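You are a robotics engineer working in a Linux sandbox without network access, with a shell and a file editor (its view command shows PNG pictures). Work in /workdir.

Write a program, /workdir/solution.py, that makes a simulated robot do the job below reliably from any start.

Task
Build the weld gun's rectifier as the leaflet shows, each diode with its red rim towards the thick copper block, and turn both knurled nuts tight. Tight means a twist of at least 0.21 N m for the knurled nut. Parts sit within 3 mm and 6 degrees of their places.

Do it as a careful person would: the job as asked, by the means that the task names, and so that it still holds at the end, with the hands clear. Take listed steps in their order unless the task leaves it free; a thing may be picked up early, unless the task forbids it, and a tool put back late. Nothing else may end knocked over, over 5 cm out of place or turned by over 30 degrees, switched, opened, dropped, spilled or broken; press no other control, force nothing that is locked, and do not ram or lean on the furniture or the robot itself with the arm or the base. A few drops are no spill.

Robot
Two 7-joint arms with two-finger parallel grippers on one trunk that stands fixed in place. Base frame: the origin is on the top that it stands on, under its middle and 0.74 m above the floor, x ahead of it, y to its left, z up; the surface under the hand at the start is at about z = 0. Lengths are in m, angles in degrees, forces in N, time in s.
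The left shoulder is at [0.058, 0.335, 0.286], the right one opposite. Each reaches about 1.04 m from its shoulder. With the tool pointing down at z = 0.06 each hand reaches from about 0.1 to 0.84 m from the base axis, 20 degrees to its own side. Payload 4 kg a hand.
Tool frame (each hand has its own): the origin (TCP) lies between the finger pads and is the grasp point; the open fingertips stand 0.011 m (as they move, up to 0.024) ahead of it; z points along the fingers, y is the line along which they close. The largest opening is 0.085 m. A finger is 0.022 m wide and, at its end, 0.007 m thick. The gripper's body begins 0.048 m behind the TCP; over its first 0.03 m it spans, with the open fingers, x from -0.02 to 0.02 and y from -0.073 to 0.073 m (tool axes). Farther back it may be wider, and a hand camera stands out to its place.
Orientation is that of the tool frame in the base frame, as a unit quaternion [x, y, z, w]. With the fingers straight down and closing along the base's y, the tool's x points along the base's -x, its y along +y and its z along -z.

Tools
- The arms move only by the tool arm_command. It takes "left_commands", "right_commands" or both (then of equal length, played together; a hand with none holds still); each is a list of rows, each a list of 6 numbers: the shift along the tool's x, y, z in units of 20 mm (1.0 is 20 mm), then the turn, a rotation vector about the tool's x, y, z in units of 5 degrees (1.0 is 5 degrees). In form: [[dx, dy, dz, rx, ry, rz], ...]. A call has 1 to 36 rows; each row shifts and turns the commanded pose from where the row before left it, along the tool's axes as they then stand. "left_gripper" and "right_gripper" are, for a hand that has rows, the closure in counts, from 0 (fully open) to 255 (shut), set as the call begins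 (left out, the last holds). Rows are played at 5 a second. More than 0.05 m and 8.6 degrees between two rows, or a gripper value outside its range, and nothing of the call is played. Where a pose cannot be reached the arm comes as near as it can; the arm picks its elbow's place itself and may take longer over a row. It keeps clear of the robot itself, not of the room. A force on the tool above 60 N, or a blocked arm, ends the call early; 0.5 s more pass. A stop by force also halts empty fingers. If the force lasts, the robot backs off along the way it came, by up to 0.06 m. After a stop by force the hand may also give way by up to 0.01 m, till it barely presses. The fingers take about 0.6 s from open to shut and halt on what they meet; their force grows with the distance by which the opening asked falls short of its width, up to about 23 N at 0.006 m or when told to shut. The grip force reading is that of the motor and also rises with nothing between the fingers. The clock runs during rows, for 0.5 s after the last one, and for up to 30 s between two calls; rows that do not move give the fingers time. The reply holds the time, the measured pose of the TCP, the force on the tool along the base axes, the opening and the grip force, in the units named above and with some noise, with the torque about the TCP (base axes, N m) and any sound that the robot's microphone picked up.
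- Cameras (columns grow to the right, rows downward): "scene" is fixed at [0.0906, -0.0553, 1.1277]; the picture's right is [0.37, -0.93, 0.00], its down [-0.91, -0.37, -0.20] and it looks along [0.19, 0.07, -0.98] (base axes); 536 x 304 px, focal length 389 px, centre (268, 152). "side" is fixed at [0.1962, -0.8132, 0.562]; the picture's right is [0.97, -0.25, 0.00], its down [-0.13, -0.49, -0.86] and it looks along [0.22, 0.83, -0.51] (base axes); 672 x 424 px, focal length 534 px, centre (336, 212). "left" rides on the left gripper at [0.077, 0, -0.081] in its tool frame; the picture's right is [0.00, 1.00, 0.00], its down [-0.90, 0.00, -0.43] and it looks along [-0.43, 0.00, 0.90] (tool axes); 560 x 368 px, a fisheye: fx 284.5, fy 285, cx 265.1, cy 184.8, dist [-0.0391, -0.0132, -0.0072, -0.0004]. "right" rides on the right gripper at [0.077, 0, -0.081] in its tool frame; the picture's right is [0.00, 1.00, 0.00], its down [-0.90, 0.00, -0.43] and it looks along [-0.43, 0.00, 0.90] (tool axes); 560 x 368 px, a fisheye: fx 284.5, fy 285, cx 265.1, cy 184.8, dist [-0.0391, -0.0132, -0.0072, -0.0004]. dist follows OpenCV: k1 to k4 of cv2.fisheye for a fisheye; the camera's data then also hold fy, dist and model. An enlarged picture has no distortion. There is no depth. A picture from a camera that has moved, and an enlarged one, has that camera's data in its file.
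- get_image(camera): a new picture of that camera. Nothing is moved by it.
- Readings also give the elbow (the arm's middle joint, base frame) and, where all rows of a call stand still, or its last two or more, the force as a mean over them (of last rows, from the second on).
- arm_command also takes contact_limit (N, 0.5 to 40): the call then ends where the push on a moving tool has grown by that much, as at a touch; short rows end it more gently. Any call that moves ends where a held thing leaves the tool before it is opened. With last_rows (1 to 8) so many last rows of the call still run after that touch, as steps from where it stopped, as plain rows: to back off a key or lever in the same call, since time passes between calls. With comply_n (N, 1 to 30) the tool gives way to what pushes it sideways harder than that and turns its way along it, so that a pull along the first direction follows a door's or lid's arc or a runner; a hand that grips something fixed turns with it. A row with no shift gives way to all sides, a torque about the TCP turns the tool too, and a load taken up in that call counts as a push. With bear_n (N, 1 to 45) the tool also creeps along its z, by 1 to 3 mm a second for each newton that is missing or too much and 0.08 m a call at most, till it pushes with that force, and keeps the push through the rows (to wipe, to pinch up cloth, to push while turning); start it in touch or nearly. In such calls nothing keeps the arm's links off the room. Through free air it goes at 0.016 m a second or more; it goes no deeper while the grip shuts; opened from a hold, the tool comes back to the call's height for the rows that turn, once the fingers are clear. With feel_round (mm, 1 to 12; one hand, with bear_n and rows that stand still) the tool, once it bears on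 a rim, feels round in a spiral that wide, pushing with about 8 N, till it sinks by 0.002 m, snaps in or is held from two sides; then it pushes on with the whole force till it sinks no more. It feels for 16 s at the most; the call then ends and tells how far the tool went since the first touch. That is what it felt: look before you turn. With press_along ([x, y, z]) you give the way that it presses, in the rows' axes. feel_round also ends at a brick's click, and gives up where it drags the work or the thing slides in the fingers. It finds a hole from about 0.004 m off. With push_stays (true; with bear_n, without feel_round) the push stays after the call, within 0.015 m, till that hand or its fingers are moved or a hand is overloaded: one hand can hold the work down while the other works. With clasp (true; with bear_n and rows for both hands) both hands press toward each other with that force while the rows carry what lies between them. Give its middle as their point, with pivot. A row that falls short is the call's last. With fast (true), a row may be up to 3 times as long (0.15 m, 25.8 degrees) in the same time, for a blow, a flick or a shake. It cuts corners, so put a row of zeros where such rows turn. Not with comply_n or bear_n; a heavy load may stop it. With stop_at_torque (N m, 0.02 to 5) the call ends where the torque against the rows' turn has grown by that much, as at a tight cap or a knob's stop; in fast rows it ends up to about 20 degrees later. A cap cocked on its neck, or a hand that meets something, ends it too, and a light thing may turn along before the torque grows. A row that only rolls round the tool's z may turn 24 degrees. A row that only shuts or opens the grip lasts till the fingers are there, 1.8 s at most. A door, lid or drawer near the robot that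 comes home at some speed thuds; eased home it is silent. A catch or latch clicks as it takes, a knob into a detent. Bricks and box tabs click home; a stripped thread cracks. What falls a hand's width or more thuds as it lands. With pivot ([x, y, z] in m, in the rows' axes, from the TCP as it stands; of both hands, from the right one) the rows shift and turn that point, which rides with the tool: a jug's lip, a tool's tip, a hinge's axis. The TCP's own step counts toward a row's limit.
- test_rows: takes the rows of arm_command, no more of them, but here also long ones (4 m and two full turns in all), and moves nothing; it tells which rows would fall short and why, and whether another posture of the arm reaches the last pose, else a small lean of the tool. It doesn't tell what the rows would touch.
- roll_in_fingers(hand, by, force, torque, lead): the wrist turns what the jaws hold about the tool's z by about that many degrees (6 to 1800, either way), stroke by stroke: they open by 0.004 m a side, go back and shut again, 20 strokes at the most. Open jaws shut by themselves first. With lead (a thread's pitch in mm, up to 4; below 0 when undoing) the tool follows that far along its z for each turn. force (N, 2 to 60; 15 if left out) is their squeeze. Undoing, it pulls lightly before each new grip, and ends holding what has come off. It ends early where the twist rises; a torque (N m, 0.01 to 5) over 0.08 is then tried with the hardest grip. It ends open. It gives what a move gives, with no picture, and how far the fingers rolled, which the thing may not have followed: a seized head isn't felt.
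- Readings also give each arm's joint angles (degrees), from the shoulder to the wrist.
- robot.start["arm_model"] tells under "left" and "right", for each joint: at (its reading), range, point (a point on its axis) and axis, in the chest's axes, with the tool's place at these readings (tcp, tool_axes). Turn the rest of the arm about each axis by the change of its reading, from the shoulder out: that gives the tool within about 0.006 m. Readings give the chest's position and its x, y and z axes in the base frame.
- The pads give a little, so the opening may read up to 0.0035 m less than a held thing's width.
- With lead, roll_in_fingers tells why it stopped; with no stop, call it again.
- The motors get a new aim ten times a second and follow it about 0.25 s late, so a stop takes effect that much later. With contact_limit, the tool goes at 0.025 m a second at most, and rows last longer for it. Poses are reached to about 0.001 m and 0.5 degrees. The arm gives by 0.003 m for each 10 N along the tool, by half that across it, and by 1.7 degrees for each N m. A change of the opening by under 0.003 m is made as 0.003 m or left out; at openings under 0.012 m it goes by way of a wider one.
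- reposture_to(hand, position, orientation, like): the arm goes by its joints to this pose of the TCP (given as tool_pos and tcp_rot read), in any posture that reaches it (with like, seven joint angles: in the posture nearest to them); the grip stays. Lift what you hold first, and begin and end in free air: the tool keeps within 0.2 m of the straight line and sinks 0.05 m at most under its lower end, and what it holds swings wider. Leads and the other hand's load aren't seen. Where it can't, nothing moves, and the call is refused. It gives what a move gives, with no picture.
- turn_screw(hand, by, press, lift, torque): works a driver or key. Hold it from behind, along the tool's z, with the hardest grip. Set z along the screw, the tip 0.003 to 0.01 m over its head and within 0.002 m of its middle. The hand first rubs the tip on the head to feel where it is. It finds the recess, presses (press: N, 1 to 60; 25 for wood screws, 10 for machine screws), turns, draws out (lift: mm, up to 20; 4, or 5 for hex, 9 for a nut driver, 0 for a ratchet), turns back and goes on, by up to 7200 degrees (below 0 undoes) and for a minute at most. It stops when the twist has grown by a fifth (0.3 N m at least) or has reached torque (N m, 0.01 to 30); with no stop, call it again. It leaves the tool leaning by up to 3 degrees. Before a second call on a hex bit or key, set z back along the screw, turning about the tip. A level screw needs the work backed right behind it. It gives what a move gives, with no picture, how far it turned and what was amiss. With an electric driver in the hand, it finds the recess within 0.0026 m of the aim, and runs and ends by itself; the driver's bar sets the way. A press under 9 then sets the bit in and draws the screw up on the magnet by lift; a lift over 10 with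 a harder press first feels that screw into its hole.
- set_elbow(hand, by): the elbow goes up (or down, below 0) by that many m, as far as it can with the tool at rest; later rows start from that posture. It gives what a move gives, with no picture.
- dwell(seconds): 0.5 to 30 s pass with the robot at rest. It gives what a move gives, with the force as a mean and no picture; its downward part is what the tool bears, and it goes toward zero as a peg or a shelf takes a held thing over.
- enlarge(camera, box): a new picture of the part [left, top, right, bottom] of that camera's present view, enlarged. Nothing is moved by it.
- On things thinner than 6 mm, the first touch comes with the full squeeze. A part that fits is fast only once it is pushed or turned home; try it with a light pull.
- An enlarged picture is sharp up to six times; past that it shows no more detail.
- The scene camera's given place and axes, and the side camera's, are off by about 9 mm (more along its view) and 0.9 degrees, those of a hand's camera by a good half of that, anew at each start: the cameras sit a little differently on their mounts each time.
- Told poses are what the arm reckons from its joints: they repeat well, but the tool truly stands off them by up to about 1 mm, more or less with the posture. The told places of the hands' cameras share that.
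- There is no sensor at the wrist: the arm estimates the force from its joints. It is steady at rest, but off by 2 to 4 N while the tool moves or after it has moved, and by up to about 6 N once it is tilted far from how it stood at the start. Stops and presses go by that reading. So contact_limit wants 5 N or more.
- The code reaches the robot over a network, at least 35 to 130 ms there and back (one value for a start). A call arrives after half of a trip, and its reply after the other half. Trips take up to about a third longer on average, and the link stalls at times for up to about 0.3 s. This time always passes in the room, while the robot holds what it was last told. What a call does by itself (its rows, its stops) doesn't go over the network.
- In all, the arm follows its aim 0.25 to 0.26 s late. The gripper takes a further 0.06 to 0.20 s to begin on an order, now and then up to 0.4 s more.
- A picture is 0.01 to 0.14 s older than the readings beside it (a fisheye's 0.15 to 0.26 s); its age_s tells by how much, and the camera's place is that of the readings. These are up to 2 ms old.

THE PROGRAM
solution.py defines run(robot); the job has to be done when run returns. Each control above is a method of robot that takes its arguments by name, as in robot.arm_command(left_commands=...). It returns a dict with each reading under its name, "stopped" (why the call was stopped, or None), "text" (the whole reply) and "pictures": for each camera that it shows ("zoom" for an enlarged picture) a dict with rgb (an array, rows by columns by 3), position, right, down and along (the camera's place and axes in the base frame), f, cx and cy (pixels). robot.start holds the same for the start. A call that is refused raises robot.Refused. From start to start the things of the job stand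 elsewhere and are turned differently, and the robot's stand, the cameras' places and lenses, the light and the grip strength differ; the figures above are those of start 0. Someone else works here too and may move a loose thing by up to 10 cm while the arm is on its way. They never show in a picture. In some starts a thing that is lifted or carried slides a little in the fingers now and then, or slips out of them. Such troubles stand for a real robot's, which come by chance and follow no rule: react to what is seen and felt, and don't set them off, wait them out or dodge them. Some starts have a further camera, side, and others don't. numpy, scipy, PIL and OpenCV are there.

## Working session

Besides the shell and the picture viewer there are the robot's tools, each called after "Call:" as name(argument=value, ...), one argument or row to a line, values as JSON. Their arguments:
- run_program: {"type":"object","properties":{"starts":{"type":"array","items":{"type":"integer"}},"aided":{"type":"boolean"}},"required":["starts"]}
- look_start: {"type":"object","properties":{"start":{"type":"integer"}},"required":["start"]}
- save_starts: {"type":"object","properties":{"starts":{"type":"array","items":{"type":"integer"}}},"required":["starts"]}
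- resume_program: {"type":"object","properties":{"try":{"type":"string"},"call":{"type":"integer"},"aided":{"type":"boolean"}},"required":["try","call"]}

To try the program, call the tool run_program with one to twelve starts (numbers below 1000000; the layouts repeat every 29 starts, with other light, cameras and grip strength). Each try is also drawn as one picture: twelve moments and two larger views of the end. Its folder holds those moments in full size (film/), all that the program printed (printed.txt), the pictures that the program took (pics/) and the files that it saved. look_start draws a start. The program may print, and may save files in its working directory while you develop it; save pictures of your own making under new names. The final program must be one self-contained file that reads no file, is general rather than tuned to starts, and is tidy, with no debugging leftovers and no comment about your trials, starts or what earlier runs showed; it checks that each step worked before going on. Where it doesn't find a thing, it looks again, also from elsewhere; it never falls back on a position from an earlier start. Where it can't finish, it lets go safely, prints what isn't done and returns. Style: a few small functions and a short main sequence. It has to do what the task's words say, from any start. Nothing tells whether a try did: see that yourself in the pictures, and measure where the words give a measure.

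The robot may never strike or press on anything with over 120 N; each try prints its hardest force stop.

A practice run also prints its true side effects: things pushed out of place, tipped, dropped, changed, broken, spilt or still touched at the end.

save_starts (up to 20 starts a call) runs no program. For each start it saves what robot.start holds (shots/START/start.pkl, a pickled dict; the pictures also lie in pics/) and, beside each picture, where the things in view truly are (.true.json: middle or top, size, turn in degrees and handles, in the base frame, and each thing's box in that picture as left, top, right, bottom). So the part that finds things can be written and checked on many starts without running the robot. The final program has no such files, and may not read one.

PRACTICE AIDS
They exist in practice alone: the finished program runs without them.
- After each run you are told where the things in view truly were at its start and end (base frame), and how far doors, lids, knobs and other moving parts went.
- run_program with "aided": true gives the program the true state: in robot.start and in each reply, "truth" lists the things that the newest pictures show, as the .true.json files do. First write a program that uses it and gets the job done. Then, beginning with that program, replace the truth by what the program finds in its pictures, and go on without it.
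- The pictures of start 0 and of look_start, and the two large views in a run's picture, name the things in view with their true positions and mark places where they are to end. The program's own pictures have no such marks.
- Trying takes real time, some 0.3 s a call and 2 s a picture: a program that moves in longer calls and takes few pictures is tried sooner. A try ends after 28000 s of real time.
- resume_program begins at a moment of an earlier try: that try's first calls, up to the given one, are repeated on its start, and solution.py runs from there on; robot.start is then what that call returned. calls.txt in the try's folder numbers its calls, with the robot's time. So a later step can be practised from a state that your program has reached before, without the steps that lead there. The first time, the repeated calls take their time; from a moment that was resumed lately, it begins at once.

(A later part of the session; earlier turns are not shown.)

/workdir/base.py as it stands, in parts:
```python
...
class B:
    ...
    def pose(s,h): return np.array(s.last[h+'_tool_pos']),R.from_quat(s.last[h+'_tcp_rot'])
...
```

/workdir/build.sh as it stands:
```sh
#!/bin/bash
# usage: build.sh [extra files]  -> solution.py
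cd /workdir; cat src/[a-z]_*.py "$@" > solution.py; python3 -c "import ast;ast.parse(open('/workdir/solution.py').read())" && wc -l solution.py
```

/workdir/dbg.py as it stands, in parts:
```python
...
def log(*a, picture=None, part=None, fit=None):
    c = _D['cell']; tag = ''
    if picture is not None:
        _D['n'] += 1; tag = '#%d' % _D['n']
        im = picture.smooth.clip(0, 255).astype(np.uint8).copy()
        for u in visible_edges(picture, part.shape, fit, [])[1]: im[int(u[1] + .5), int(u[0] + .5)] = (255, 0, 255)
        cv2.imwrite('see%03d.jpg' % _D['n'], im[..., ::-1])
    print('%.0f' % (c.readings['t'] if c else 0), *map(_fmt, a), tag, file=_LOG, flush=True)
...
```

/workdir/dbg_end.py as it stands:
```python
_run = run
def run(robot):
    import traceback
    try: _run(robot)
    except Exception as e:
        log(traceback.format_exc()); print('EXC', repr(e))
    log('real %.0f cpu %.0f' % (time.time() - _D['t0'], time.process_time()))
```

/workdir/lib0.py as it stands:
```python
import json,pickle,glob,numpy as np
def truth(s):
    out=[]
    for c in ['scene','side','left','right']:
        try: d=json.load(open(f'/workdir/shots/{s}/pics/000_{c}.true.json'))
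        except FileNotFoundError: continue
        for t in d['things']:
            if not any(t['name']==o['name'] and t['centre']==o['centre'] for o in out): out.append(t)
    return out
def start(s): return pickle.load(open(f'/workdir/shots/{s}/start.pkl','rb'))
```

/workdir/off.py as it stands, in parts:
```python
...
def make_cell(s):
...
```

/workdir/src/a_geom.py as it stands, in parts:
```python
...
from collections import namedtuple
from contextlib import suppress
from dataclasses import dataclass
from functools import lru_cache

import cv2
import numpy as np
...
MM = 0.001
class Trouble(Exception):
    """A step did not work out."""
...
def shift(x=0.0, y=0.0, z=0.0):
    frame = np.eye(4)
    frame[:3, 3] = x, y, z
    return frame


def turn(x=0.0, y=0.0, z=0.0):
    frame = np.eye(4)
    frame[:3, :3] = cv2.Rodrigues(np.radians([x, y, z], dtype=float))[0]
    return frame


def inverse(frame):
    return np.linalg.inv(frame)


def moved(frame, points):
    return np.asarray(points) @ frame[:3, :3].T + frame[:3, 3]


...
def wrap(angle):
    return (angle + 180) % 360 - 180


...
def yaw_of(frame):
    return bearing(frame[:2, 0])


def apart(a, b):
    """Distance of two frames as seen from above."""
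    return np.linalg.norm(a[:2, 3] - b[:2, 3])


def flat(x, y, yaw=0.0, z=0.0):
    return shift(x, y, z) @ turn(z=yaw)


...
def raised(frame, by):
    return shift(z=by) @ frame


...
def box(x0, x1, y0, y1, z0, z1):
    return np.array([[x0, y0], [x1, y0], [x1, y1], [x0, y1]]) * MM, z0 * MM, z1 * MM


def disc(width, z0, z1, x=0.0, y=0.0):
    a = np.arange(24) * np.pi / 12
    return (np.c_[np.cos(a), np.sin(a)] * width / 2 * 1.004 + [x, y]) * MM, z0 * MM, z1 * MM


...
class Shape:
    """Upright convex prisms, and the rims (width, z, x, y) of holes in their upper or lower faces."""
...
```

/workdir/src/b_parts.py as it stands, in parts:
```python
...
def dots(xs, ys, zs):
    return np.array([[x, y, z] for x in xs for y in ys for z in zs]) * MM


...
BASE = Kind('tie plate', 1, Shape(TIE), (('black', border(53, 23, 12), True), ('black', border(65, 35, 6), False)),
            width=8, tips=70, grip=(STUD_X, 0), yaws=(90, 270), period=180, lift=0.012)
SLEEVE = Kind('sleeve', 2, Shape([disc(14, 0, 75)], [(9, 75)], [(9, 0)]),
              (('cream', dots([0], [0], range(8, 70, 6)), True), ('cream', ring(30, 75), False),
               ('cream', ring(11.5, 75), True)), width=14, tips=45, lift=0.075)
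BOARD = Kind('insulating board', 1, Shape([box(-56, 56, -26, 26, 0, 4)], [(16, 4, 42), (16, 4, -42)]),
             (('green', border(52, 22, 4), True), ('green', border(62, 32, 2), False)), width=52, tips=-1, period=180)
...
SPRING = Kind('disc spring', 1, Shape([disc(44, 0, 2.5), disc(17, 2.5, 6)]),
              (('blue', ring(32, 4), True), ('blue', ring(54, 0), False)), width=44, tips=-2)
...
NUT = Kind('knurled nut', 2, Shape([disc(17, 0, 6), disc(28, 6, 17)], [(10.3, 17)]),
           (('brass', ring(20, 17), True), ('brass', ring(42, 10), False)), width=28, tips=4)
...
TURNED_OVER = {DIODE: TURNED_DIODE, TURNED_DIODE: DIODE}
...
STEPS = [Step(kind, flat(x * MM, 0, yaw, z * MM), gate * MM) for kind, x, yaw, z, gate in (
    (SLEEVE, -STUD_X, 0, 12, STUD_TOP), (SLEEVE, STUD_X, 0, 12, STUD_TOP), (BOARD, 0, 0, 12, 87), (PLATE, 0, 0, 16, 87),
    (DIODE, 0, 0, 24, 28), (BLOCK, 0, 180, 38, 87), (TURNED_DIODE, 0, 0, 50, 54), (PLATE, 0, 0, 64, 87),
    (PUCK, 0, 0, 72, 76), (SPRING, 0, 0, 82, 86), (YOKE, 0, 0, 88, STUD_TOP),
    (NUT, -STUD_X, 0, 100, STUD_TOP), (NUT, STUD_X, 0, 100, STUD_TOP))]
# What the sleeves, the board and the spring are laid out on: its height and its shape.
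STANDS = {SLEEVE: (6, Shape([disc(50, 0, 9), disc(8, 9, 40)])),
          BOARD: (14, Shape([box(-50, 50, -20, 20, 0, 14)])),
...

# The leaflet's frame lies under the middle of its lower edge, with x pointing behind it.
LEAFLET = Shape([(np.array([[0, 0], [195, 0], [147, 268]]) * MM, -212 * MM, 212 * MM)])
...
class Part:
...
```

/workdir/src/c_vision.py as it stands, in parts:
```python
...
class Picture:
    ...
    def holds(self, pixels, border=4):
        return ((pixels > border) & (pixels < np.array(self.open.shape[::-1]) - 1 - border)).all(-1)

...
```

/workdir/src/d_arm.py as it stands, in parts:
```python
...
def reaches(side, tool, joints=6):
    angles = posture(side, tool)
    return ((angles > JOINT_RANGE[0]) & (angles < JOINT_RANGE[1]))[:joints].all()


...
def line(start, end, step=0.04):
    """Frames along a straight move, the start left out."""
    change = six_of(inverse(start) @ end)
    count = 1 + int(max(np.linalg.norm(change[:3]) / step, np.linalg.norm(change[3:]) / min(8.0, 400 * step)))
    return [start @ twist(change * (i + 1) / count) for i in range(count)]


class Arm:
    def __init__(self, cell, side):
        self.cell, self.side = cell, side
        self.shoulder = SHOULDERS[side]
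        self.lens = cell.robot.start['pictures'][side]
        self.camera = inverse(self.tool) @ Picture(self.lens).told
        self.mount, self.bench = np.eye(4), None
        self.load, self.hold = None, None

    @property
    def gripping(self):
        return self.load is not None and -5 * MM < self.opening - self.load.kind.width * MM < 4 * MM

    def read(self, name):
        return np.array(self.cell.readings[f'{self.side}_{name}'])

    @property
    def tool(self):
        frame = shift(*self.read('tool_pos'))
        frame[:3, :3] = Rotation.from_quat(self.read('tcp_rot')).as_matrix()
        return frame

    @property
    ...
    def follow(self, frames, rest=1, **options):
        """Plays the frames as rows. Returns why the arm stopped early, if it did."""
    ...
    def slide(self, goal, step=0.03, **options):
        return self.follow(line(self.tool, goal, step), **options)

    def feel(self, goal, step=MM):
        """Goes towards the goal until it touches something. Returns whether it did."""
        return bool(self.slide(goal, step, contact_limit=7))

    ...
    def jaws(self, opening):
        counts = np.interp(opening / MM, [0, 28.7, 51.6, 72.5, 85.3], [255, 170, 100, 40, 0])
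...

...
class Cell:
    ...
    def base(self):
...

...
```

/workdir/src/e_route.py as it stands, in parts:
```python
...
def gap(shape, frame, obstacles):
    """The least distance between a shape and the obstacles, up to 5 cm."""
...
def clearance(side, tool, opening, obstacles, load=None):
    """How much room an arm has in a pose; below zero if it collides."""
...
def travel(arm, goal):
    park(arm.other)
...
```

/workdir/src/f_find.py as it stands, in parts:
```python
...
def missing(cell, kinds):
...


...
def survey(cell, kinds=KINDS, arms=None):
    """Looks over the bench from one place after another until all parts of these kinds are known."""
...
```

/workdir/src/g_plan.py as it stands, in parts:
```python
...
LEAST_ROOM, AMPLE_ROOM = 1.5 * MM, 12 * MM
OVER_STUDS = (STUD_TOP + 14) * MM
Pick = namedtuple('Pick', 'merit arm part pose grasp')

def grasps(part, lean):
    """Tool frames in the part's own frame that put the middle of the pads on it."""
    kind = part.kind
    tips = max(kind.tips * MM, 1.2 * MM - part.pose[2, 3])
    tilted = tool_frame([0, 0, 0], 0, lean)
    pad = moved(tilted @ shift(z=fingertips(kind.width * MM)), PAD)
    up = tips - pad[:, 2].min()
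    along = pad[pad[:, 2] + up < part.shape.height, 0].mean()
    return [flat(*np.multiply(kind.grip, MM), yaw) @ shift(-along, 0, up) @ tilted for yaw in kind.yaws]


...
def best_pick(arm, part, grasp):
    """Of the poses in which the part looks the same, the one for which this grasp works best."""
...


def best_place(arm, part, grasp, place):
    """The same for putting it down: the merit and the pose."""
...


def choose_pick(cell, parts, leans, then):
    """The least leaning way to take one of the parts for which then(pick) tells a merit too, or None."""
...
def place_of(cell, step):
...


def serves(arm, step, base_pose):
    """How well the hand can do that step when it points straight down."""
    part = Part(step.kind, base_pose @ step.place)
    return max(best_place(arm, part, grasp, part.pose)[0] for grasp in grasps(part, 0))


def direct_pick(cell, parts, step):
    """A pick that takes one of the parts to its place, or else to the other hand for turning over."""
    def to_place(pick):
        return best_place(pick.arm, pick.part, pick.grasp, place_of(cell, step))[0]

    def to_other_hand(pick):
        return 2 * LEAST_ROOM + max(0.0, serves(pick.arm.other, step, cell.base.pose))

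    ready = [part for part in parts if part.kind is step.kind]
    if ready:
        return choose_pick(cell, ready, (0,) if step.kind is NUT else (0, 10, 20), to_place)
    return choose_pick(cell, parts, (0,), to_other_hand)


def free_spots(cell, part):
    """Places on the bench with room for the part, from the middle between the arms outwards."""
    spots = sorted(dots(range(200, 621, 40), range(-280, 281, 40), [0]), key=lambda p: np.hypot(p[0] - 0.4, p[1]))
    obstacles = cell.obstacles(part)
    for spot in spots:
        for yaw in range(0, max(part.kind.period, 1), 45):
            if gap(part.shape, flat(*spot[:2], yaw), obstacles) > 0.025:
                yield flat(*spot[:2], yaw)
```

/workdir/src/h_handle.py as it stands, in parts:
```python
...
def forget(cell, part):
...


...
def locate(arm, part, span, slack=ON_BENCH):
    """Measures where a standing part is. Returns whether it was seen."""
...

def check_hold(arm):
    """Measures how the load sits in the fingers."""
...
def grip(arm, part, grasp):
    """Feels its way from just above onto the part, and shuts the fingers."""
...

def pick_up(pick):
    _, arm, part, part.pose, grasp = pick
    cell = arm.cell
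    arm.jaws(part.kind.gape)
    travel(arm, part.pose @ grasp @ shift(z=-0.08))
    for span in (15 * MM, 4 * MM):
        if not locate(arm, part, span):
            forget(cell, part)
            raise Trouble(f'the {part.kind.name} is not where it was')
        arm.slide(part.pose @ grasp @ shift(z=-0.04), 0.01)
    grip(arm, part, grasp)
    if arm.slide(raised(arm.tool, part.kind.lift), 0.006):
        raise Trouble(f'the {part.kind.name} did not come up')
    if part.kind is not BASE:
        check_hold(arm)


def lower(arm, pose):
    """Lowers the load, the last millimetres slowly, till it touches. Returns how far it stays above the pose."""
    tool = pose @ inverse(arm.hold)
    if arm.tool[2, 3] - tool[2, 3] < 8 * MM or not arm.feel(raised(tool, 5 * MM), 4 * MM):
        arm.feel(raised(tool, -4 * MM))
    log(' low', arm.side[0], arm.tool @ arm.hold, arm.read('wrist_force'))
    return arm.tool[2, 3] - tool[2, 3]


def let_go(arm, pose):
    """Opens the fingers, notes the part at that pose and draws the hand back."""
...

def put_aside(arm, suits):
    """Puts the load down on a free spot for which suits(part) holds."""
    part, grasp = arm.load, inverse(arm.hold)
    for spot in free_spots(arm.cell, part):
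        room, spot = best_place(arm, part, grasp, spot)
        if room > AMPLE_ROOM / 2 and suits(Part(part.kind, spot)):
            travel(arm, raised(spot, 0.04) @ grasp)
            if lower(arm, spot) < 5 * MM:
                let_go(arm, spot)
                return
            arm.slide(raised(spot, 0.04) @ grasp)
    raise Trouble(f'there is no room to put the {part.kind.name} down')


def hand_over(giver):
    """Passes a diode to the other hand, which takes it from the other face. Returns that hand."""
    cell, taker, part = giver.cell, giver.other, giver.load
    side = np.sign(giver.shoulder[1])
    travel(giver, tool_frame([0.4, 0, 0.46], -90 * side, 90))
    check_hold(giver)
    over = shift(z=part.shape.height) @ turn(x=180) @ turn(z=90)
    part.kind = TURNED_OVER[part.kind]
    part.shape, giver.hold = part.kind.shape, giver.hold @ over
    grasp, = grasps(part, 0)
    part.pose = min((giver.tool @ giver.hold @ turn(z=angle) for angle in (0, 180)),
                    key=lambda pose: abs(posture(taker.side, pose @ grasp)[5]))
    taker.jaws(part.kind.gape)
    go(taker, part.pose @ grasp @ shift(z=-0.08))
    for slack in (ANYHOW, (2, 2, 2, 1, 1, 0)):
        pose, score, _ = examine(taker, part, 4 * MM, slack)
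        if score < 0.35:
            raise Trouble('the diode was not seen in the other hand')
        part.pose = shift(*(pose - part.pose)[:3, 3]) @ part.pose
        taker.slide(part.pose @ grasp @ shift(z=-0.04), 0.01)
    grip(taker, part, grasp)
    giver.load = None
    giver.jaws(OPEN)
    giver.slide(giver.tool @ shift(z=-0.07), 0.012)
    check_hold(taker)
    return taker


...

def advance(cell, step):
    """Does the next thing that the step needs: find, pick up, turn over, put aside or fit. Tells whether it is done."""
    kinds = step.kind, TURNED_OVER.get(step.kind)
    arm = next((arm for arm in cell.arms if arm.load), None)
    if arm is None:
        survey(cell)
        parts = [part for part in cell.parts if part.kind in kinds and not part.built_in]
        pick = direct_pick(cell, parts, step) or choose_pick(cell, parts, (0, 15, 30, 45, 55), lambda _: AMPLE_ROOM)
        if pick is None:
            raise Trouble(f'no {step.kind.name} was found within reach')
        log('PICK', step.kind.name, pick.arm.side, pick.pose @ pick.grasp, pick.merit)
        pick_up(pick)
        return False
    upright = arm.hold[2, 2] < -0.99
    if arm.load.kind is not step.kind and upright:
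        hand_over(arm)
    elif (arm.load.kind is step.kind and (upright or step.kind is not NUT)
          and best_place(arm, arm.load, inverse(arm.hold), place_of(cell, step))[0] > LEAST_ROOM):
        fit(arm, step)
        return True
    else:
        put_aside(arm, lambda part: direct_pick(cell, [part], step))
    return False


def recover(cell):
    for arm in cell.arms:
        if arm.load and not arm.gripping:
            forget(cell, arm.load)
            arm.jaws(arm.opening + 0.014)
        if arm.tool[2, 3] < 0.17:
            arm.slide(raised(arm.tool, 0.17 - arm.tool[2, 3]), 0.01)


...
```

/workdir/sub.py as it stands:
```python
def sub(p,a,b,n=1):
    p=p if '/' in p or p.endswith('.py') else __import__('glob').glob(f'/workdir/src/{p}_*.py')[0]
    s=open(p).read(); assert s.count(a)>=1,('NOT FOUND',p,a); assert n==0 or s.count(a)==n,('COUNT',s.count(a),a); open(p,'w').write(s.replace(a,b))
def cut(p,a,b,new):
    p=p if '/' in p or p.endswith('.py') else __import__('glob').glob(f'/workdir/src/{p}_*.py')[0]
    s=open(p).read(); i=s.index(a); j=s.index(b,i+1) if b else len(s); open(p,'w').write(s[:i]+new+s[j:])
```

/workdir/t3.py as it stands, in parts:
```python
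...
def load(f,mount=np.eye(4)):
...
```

View /workdir/tmp/m.png

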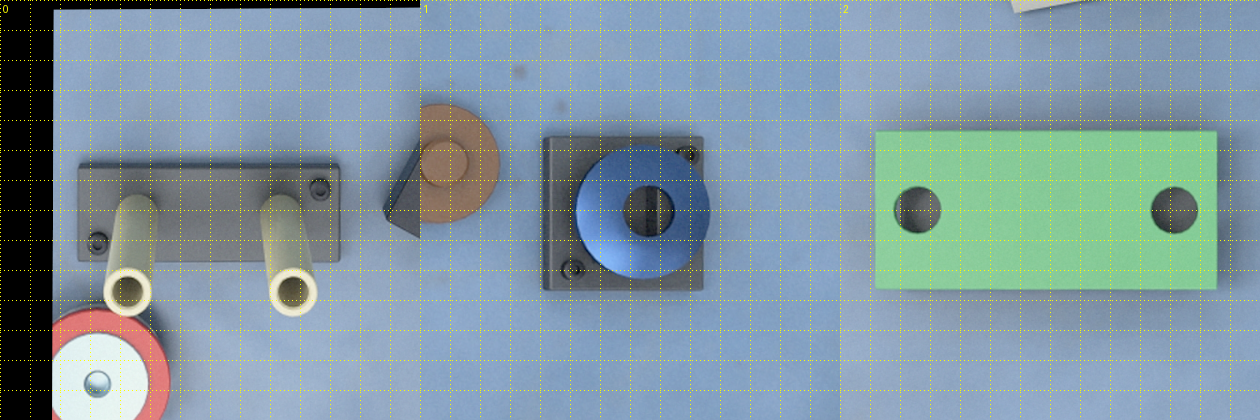

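```bash
cd /workdir && python3 - <<'E'
from sub import *
cut('b',"STANDS = {","# The leaflet's frame","""STANDS = {SLEEVE: (6, Shape([box(-19, 19, -19, 19, 0, 7), disc(8, 7, 40)])),
          BOARD: (14, Shape([box(-50, 50, -20, 20, 0, 14)])),
          SPRING: (14, Shape([box(-26, 26, -26, 26, 0, 8), disc(40, 8, 14)]))}

""")
sub('b',"""in m

    @property
    def gape(self):
        return min(self.width + 14, 85) * MM
""","""in m
    spare: float = 14   # how much wider the fingers open

    @property
    def gape(self):
        return min(self.width + self.spare, 85) * MM
""")
sub('a',"import dataclass","import dataclass, replace")
sub('d',"return self.load is not None and -5 * MM < self.opening - self.load.kind.width * MM < 4 * MM",
 "return self.load is not None and (self.load.kind.width - 5) * MM < self.opening < self.load.kind.gape - 4 * MM")
sub('g',"OVER_STUDS =","LEANS = (0, 15, 30, 45, 55)\nMIDDLE = flat(0.4, 0)\nOVER_STUDS =")
cut('g',"def free_spots",None,'''def any_pick(cell, parts):
    return choose_pick(cell, parts, LEANS, lambda _: AMPLE_ROOM)


def free_spots(cell, part):
    """Places on the bench with room for the part, from the middle between the arms outwards."""
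    spots = [shift(*p) for p in dots(range(200, 621, 40), range(-280, 281, 40), [0])]
    obstacles = cell.obstacles(part)
    for spot in sorted(spots, key=lambda spot: apart(spot, MIDDLE)):
        for yaw in range(0, max(part.kind.period, 1), 45):
            if gap(part.shape, spot @ turn(z=yaw), obstacles) > 0.025:
                yield spot @ turn(z=yaw)


def rough_picks(cell, part):
    """Ways to take a long part that are good enough to slide it: off its middle, and askew."""
    kinds, width = [part.kind], part.kind.width - 2 * part.kind.grip[1]
    if part.kind.period and part.kind is not BASE:
        kinds = [replace(part.kind, width=width, grip=(x, 0), yaws=(skew, 180 + skew), spare=14 + 0.7 * abs(skew))
                 for skew in (0, 15, -15, 30, -30) for x in (0, 30, -30, 47, -47)]
    for kind in kinds:
        handle = Part(kind, part.pose) if kind is not part.kind else part
        picks = [best_pick(arm, handle, grasp) for lean in LEANS + (-15, -30) for arm in cell.arms
                 for grasp in grasps(handle, lean)]
        yield from (pick for pick in picks if pick.merit > 2 * LEAST_ROOM)


def plan_slide(cell, part, suits):
    """A rough pick and the hand's way along the bench that brings the part to where suits(part) holds."""
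    picks, obstacles = list(islice(rough_picks(cell, part), 12)), cell.obstacles(part)
    least = min(gap(part.shape, part.pose, obstacles), 8 * MM) - MM
    for distance, direction, yaw in product(np.arange(0.03, 0.22, 0.03), range(0, 360, 30), (0, 25, -25, 50, -50)):
        goal = shift(*moved(turn(z=direction), [distance, 0, 0])) @ part.pose @ turn(z=yaw)
        way = line(part.pose, goal, 0.01)
        if (apart(goal, MIDDLE) > max(0.25, apart(part.pose, MIDDLE)) or gap(part.shape, goal, obstacles) < 0.015
                or any(gap(part.shape, pose, obstacles) < least for pose in way)):
            continue
        for pick in picks:
            tools = [raised(pose @ inverse(part.pose) @ pick.pose @ pick.grasp, 3 * MM) for pose in way]
            if all(reaches(pick.arm.side, tool) for tool in tools) and all(
                    clearance(pick.arm.side, tool, pick.part.kind.gape, obstacles) > LEAST_ROOM for tool in tools):
                if suits(goal):
                    return pick, tools
                break
    raise Trouble(f'the {part.kind.name} cannot be brought within reach')


@contextmanager
def imagine(part, pose):
    """Lets plans be made as if the part stood at that pose."""
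    real, part.pose = part.pose, pose
    try:
        yield
    finally:
        part.pose = real
''')
sub('g',"                if suits(goal):\n                    return pick, tools\n","                with imagine(part, goal):\n                    if suits():\n                        return pick, tools\n")
sub('g',"to where suits(part) holds","to where suits() holds")
sub('a',"from contextlib import suppress","from contextlib import contextmanager, suppress")
sub('a',"from functools import lru_cache\n","from functools import lru_cache\nfrom itertools import islice, product\n")
cut('g',"def serves","def direct_pick",'''def serves(arm, step):
    """How well the hand can do that step when it points straight down."""
    part = Part(step.kind, place_of(arm.cell, step))
    return max(best_place(arm, part, grasp, part.pose)[0] for grasp in grasps(part, 0))


def base_is_served(cell):
    return all(any(serves(arm, step) > LEAST_ROOM for arm in cell.arms) for step in STEPS)


''')
sub('g',"serves(pick.arm.other, step, cell.base.pose)","serves(pick.arm.other, step)")
E
cat > t4.py <<'E'
exec(open('/workdir/off.py').read())
import time,sys
def desc(pick):
    lean=round(np.degrees(np.arcsin(pick.grasp[:2,2]@pick.grasp[:2,0]/np.linalg.norm(pick.grasp[:2,0]))))
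    return pick.arm.side[0]+(str(lean) if lean else '')+('!%d'%(pick.merit*1000) if pick.merit<.005 else '')
def do_slide(c,p,suits,out):
    pick,tools=plan_slide(c,p,suits); new=raised(tools[-1],-.003)@inverse(pick.pose@pick.grasp)@p.pose
    out.append('[slide %s %s g%s y%s d%.2f t%d]'%(p.kind.name.split()[-1],desc(pick),pick.part.kind.grip[0],pick.part.kind.yaws[0],apart(new,p.pose),wrap(yaw_of(new)-yaw_of(p.pose)))); p.pose=new
for s in map(int,sys.argv[1:]) if len(sys.argv)>1 else range(29):
    c=make_cell(s); t0=time.time(); out=[]
    try:
      if not base_is_served(c): do_slide(c,c.base,lambda:base_is_served(c),out)
      for step in STEPS:
       for k in range(5):
        parts=[p for p in c.parts if p.kind in (step.kind,TURNED_OVER.get(step.kind)) and not p.built_in]
        d=direct_pick(c,parts,step); pick=d or any_pick(c,parts)
        if not pick:
            do_slide(c,parts[0],lambda:any_pick(c,parts[:1]),out); continue
        p=pick.part
        if d: out.append(desc(pick)); break
        for n,spot in enumerate(free_spots(c,p)):
            room,spot=best_place(pick.arm,p,pick.grasp,spot)
            if room>AMPLE_ROOM/2:
                with imagine(p,spot): ok=direct_pick(c,[p],step)
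                if ok: p.pose=spot; out.append('*%s(%.2f,%.2f)'%(desc(pick),*spot[:2,3])); break
        else: raise Trouble('no spot '+p.kind.name)
       p.kind=step.kind; p.shape=p.kind.shape; p.pose=place_of(c,step); p.built_in=True
    except Trouble as e: out.append('TROUBLE '+str(e))
    print(s,' '.join(out),'%.0fs'%(time.time()-t0),flush=True)
E
(python3 t4.py $(seq 0 2 28) > tmp/a.txt & python3 t4.py $(seq 1 2 28) > tmp/b.txt; wait); sort -n tmp/a.txt tmp/b.txt
```

```text
0 r r r l r r r l l r r l l 3s
1 r r r r r [slide block r30!3 g47 y0 d0.03 t0] l l r-20 l r r l r 4s
2 r r r l r l r l l l r l l 4s
3 r r r l r l r r10 l r l l r 3s
4 r r r r!2 l l l r20 l l r r r 3s
5 r r r l l r r r l l l l l 3s
6 r-10 r l *r(0.40,0.08) l r r r l-20 l r r l l 3s
7 [slide plate l g42 y90 d0.03 t0] r l l l r r r r r20 l10 *r55(0.40,0.00) r r *r30(0.40,0.00) r 4s
8 r r l l l l *l-15(0.28,0.00) r [slide plate r!4 g30 y0 d0.03 t0] r r l r l r 4s
9 [slide plate l g42 y90 d0.03 t50] l-10 l-10 l l l *r-15(0.40,0.00) l l *r(0.40,0.00) l l l l20 l *r(0.40,0.00) l 3s
10 r l r r r *l15(0.40,0.00) r l r r l10 r *r15(0.40,0.00) r *l30(0.40,0.00) l 3s
11 l r r r l l r r l l l l r 3s
12 r r r r l r r r10 l l l r r 4s
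13 l l l l l l r l l l l *r(0.40,0.00) l *l15(0.40,0.00) l 3s
14 l l10 *r15(0.40,0.00) r l r r l [slide plate l55 g-30 y15 d0.03 t24] *l55(0.40,0.00) r r l l r r 4s
15 l r r l l r r l-10 l!4 l l l l 4s
16 r r r r r r l l-20 r r r r *l(0.40,0.00) r 3s
17 l r r r l l r [slide plate l!3 g30 y0 d0.03 t0] l l l l10 r l 4s
18 r r r r l l r r20 l r l r l 3s
19 r r r l r r r!3 l l-10 l r-10 r l 4s
20 r r l r r r r l-20!2 l r l l r 3s
21 r r r r r r l l-10 l l r r *l(0.40,0.00) r 3s
22 r r r r r r *r45(0.40,0.00) l r r l10 [slide yoke r45 g47 y-15 d0.03 t-25] *r-45(0.40,0.00) r r *r30(0.40,0.00) r 3s
23 r r r l r l r r-10!1 r!4 r l r r 4s
24 r r r l r r l r r r l l l 3s
25 l-10 l-10 l l l l-10 r *r15!4(0.40,-0.20) l l l l l l 4s
26 r r l l l l *r15(0.32,0.00) r l!4 r l r!2 l l 4s
27 [slide plate r g42 y90 d0.03 t-50] r r r r r r l r r l10 *r55(0.36,0.00) r *l30(0.40,0.00) l *l30(0.40,0.00) r 5s
28 [slide plate r g42 y90 d0.03 t-50] r r r r r *r30(0.32,-0.08) r *l15(0.32,0.00) l r r l20 [slide yoke l45!4 g0 y30 d0.03 t25] *l45(0.40,0.00) r r r 5s
```

```bash
cd /workdir && python3 - <<'E'
from sub import *
sub('g',"""    for distance, direction, yaw in product(np.arange(0.03, 0.22, 0.03), range(0, 360, 30), (0, 25, -25, 50, -50)):
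""","""    moves = product(np.arange(0.04, 0.22, 0.03), range(0, 360, 30), (0, 25, -25, 50, -50))
    for distance, direction, yaw in sorted(moves, key=lambda move: move[0] + abs(move[2]) * MM):
""")
sub('g',"""    return all(any(serves(arm, step) > LEAST_ROOM for arm in cell.arms) for step in STEPS)
""","""    with imagine(cell, parts=[cell.base]):
        return all(any(serves(arm, step) > LEAST_ROOM for arm in cell.arms) for step in STEPS)
""")
cut('g',"@contextmanager",None,"")
sub('g',"def grasps(part, lean):",'''@contextmanager
def imagine(thing, **changes):
    """Lets plans be made as if the thing were changed in this way."""
    real = {name: getattr(thing, name) for name in changes}
    vars(thing).update(changes)
    try:
        yield
    finally:
        vars(thing).update(real)


def grasps(part, lean):''')
sub('g',"imagine(part, goal)","imagine(part, pose=goal)")
sub('t4.py',"imagine(p,spot)","imagine(p,pose=spot)")
cut('h',"def pick_up","def lower",'''def take(pick):
    """Goes to the part, looking at it on the way in, and grips it."""
    _, arm, part, part.pose, grasp = pick
    arm.jaws(part.kind.gape)
    travel(arm, part.pose @ grasp @ shift(z=-0.08))
    for span in (15 * MM, 4 * MM):
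        if not locate(arm, part, span):
            forget(arm.cell, part)
            raise Trouble(f'the {part.kind.name} is not where it was')
        arm.slide(part.pose @ grasp @ shift(z=-0.04), 0.01)
    grip(arm, part, grasp)


def pick_up(pick):
    take(pick)
    if pick.arm.slide(raised(pick.arm.tool, pick.part.kind.lift), 0.006):
        raise Trouble(f'the {pick.part.kind.name} did not come up')
    check_hold(pick.arm)


def slide_part(cell, part, suits):
    """Slides a part along the bench to where suits() holds, and looks for it anew."""
    pick, tools = plan_slide(cell, part, suits)
    arm, kind = pick.arm, part.kind
    log('SLIDE', kind.name, arm.side, pick.pose @ pick.grasp, tools[-1], pick.part.kind.grip, pick.part.kind.yaws)
    part.kind = pick.part.kind
    try:
        take(pick._replace(part=part))
        arm.follow(line(arm.tool, raised(arm.tool, 3 * MM)) + tools[1:], contact_limit=20)
        arm.feel(raised(arm.tool, -3 * MM))
        let_go(arm, arm.tool @ arm.hold)
    finally:
        part.kind = kind
    forget(cell, part)


''')
cut('h',"def put_aside","def hand_over",'''def put_aside(arm, suits):
    """Puts the load down on a free spot at which suits() holds."""
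    part, grasp = arm.load, inverse(arm.hold)
    for spot in free_spots(arm.cell, part):
        room, spot = best_place(arm, part, grasp, spot)
        with imagine(part, pose=spot):
            if room < AMPLE_ROOM / 2 or not suits():
                continue
        log('ASIDE', spot)
        travel(arm, raised(spot, 0.04) @ grasp)
        if lower(arm, spot) < 5 * MM:
            let_go(arm, spot)
            return
        arm.slide(raised(spot, 0.04) @ grasp)
    raise Trouble(f'there is no room to put the {part.kind.name} down')


''')
cut('h',"def advance","def recover",'''def fetch(cell, step):
    """Picks up a part for the step, or else makes that possible."""
    survey(cell)
    parts = [part for part in cell.parts if part.kind in (step.kind, TURNED_OVER.get(step.kind)) and not part.built_in]
    if not parts or missing(cell, [BASE]):
        raise Trouble(f'the {step.kind.name if not parts else BASE.name} was not found')
    if not cell.stack and not base_is_served(cell):
        slide_part(cell, cell.base, lambda: base_is_served(cell))
    elif pick := direct_pick(cell, parts, step) or any_pick(cell, parts):
        log('PICK', step.kind.name, pick.arm.side, pick.pose @ pick.grasp, pick.merit)
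        pick_up(pick)
    else:
        slide_part(cell, parts[0], lambda: any_pick(cell, parts[:1]))


def advance(cell, step):
    """Does the next thing that the step needs: fetch, turn over, put aside or fit. Tells whether it is done."""
    arm = next((arm for arm in cell.arms if arm.load), None)
    if arm is None:
        fetch(cell, step)
        return False
    part, upright = arm.load, arm.hold[2, 2] < -0.99
    if part.kind is not step.kind and upright:
        hand_over(arm)
    elif (part.kind is step.kind and (upright or step.kind is not NUT)
          and best_place(arm, part, inverse(arm.hold), place_of(cell, step))[0] > LEAST_ROOM):
        fit(arm, step)
    else:
        put_aside(arm, lambda: direct_pick(cell, [part], step))
    return part.built_in


''')
E
python3 t4.py 7 9 27 28; ./build.sh dbg.py dbg_end.py
```

```text
7 r r l l r r r r r20 l10 *r55(0.40,0.00) l r *r30(0.40,0.00) r 4s
9 [slide plate l g42 y90 d0.04 t0] l-10 r-10 l *l(0.40,0.00) l l *r-15(0.40,0.00) l l *r(0.40,0.00) l l l r-20 l *r(0.40,0.00) l 4s
27 [slide plate r g42 y90 d0.07 t0] r r r r r r l r r l10 *r55(0.40,0.00) r *l30(0.40,0.00) r *l30(0.40,0.00) r 4s
28 [slide plate r g42 y90 d0.04 t0] r r r r r *r30(0.32,-0.08) r *l15(0.32,0.00) l r r r20 [slide yoke l45!4 g0 y30 d0.04 t25] *l45(0.40,0.00) r r r 4s
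1385 solution.py
```

Call:
run_program(
  starts=[0],
)

```text
start 0: the program ran to its end; ended at 345 s after 227 calls; force stops 0; side effects: none; picture: runs/012_start0/film.png
truly, at the start (base frame, m): tie plate middle [0.232, 0.073, 0.056], turned 62.0 degrees; insulating sleeve middle [0.235, 0.219, 0.043], turned -90.0 degrees; insulating sleeve middle [0.235, 0.171, 0.043], turned -90.0 degrees; insulating board middle [0.43, 0.25, 0.016], turned -90.0 degrees; thin copper plate middle [0.352, 0.054, 0.006], turned 99.0 degrees; welding diode middle [0.182, 0.232, 0.007], turned 1.0 degrees; thick copper block middle [0.299, -0.142, 0.008], turned 103.0 degrees; welding diode middle [0.197, -0.096, 0.007], turned 123.0 degrees; thin copper plate middle [0.31, 0.467, 0.006], turned 20.0 degrees; thrust puck middle [0.446, -0.021, 0.007], turned 75.0 degrees; disc spring middle [0.43, -0.085, 0.017], turned -90.0 degrees; steel yoke middle [0.484, -0.306, 0.006], turned -108.0 degrees; knurled nut middle [0.414, -0.233, 0.009], turned -71.0 degrees; knurled nut middle [0.214, -0.302, 0.009], turned -146.0 degrees; leaflet middle [0.63, 0.074, 0.133], turned -79.0 degrees
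truly, at the end (base frame, m): tie plate middle [0.233, 0.073, 0.056], turned 61.0 degrees; insulating sleeve middle [0.213, 0.036, 0.05], turned -100.0 degrees; insulating sleeve middle [0.253, 0.109, 0.05], turned -100.0 degrees; insulating board middle [0.233, 0.073, 0.015], turned -118.0 degrees; thin copper plate middle [0.44, 0.081, 0.006], turned 104.0 degrees; welding diode middle [0.182, 0.232, 0.007], turned 1.0 degrees; thick copper block middle [0.299, -0.142, 0.008], turned 103.0 degrees; welding diode middle [0.197, -0.096, 0.007], turned 123.0 degrees; thin copper plate middle [0.31, 0.467, 0.006], turned 20.0 degrees; thrust puck middle [0.446, -0.021, 0.007], turned 75.0 degrees; disc spring middle [0.43, -0.085, 0.017], turned -90.0 degrees; steel yoke middle [0.484, -0.306, 0.006], turned -108.0 degrees; knurled nut middle [0.414, -0.233, 0.009], turned -71.0 degrees; knurled nut middle [0.214, -0.302, 0.009], turned -146.0 degrees; leaflet middle [0.63, 0.074, 0.133], turned -79.0 degrees
EXC Trouble('the thin copper plate is not where it was')
```

```bash
cd /workdir; grep mount runs/012_start0/log.txt | sed -n '8p;16p'; sed -n '/PICK/,$p' runs/012_start0/log.txt | grep -v " go " | cut -c1-170 | head -120
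```

```text
70   mount [ 0.26  2.73  1.42 -0.2   0.06 -0.33] 0.269 
120   mount [ 1.11  4.73 -3.96  0.09 -0.69 -0.46] 0.592 
205 PICK sleeve right (235.5 219.2 74.7 y75.0 t0.0) 0.012 
214   see r sleeve (234.4 218.9 6.1 y74.5 t0.0) d [-0.6 0.9 0.1 | -0.0 -0.0 -0.4] score 0.80 edges 0.95 #74
216   see r sleeve (234.7 218.4 6.0 y74.7 t0.0) d [-0.4 -0.4 0.0 | -0.0 -0.0 0.2] score 0.79 edges 0.95 #75
222  grip r sleeve 13.600 [-0.3  0.5  0.6] 
226   see r sleeve (234.5 217.5 81.4 y74.7 t0.5) d [-0.4 -0.0 0.2 | 0.3 0.3 -0.0] score 0.95 edges 0.95 #76
229   see r tie plate (231.8 72.3 0.3 y61.7 t0.0) d [0.6 -0.9 0.3 | -0.0 -0.0 -1.5] score 0.85 edges 0.89 #77
229   see r sleeve (196.5 6.4 190.4 y62.9 t0.2) d [0.1 -0.1 -0.1 | 0.0 0.1 -0.0] score 0.95 edges 0.95 #78
231   see r sleeve (211.7 35.0 124.7 y61.9 t0.2) d [0.4 0.0 0.3 | 0.0 -0.1 -0.0] score 0.96 edges 0.96 #79
232   see r sleeve (212.1 35.1 115.9 y61.4 t0.2) d [-0.2 -0.2 -0.1 | -0.0 0.2 -0.0] score 0.82 edges 0.82 #80
232   see r tie plate (232.2 72.2 0.7 y61.7 t0.0) d [0.1 -0.4 0.7 | -0.0 0.0 -0.0] score 0.86 edges 0.90 #81
248  low r (212.5 34.7 13.4 y61.7 t0.1) [-0.3  1.2  1.5] 
248  seat sleeve False 1.369 (212.5 34.7 13.4 y61.7 t0.1) [-0.3  1.2  1.5] 
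252   see r sleeve (212.2 34.8 12.5 y61.7 t0.0) d [-0.4 -0.2 0.5 | 0.0 -0.0 0.0] score 0.78 edges 0.82 #82
252 PICK sleeve right (235.4 171.9 74.7 y74.8 t0.0) 0.008 
256   see r sleeve (234.6 170.5 6.1 y74.5 t0.0) d [-1.6 0.4 0.1 | 0.0 -0.0 -0.3] score 0.89 edges 0.96 #83
258   see r sleeve (234.7 170.4 6.1 y74.4 t0.0) d [0.0 -0.2 0.1 | -0.0 -0.0 -0.1] score 0.88 edges 0.96 #84
264  grip r sleeve 13.300 [ 0.9 -0.1 -0.1] 
268   see r sleeve (234.8 169.7 81.4 y74.4 t0.4) d [-0.2 0.1 0.1 | -0.1 0.4 0.0] score 0.96 edges 0.96 #85
271   see r tie plate (231.9 72.2 0.2 y61.7 t0.0) d [-0.1 0.2 0.2 | 0.0 -0.0 0.0] score 0.74 edges 0.74 #86
271   see r sleeve (197.9 7.8 191.0 y61.8 t0.5) d [0.1 -0.0 -0.2 | 0.2 -0.0 -0.0] score 0.96 edges 0.96 #87
274   see r sleeve (251.9 108.9 124.9 y61.8 t0.3) d [-0.0 -0.1 0.1 | -0.2 0.1 -0.0] score 0.97 edges 0.97 #88
275   see r sleeve (251.6 109.7 116.0 y61.8 t0.4) d [0.1 -0.0 -0.1 | 0.1 -0.1 -0.0] score 0.96 edges 0.96 #89
275   see r tie plate (232.0 71.8 0.3 y61.7 t0.0) d [-0.2 -0.2 0.3 | 0.0 -0.0 -0.0] score 0.93 edges 0.93 #90
291  low r (253.0 108.4 13.2 y61.3 t0.3) [-0.1  0.2  0. ] 
291  seat sleeve False 1.244 (253.0 108.4 13.2 y61.3 t0.3) [-0.1  0.2  0. ] 
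295   see r sleeve (253.2 109.1 12.5 y61.7 t0.0) d [0.9 -1.0 0.5 | 0.0 -0.0 0.1] score 0.67 edges 0.72 #91
295 PICK insulating board right (428.1 250.5 33.3 y89.9 t0.0) 0.011 
302   see r insulating board (429.6 249.5 14.2 y90.1 t0.0) d [-1.0 -1.5 0.2 | -0.0 0.0 0.2] score 0.94 edges 0.94 #92
304   see r insulating board (429.0 249.4 14.0 y90.1 t0.0) d [-0.2 0.5 0.0 | 0.0 0.0 0.0] score 0.93 edges 0.93 #93
310  grip r insulating board 51.900 [0.1 0.6 0.9] 
312   see r insulating board (428.9 249.6 43.7 y90.1 t0.2) d [-0.0 -0.2 0.1 | -0.1 0.2 0.0] score 0.97 edges 0.97 #94
318   see r tie plate (232.7 72.1 0.0 y61.1 t0.0) d [0.6 -0.5 0.0 | 0.0 -0.0 -0.6] score 0.76 edges 0.76 #95
318   see r insulating board (196.8 7.8 240.3 y61.5 t0.5) d [0.4 -0.3 0.1 | 0.1 0.0 -0.0] score 0.92 edges 0.92 #96
320   see r insulating board (232.8 71.7 125.1 y61.4 t0.2) d [-0.1 0.1 -0.1 | 0.2 -0.0 -0.0] score 0.93 edges 0.93 #97
324   see r insulating board (233.0 72.7 91.3 y61.1 t0.3) d [0.1 0.1 -0.2 | -0.1 0.1 0.0] score 0.96 edges 0.96 #98
324   see r tie plate (232.6 72.3 0.0 y61.3 t0.0) d [0.1 0.2 0.0 | 0.0 -0.0 0.2] score 0.58 edges 0.58 #99
334  low r (233.0 72.0 14.2 y61.5 t0.0) [0.2 0.7 1.7] 
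334  seat insulating board False 2.163 (233.0 72.0 14.2 y61.5 t0.0) [0.2 0.7 1.7] 
339   see r insulating board (232.6 72.2 13.2 y61.6 t0.0) d [-0.1 -0.1 1.2 | 0.0 0.0 0.3] score 1.00 edges 1.00 #100
339 PICK thin copper plate right (350.4 54.5 17.6 y98.5 t0.0) 0.009 
343   see r thin copper plate (363.6 55.1 0.1 y98.6 t0.0) d [-1.4 -1.2 0.1 | -0.0 0.0 0.1] score 0.81 edges 0.85 #101
345   see r thin copper plate (363.7 55.1 0.0 y98.3 t0.0) d [0.0 -0.1 0.0 | -0.0 -0.0 -0.3] score 0.00 edges 0.01 #102
345 TROUBLE the thin copper plate is not where it was 
345 Traceback (most recent call last):
  File "solution.py", line 1382, in run
    try: _run(robot)
         ~~~~^^^^^^^
  File "solution.py", line 1344, in run
    if advance(cell, step):
       ~~~~~~~^^^^^^^^^^^^
  File "solution.py", line 1311, in advance
    fetch(cell, step)
    ~~~~~^^^^^^^^^^^^
  File "solution.py", line 1302, in fetch
    pick_up(pick)
    ~~~~~~~^^^^^^
  File "solution.py", line 1127, in pick_up
    take(pick)
    ~~~~^^^^^^
  File "solution.py", line 1121, in take
    raise Trouble(f'the {part.kind.name} is not where it was')
<run_path>.Trouble: the thin copper plate is not where it was
 
345 real 519 cpu 20 
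```

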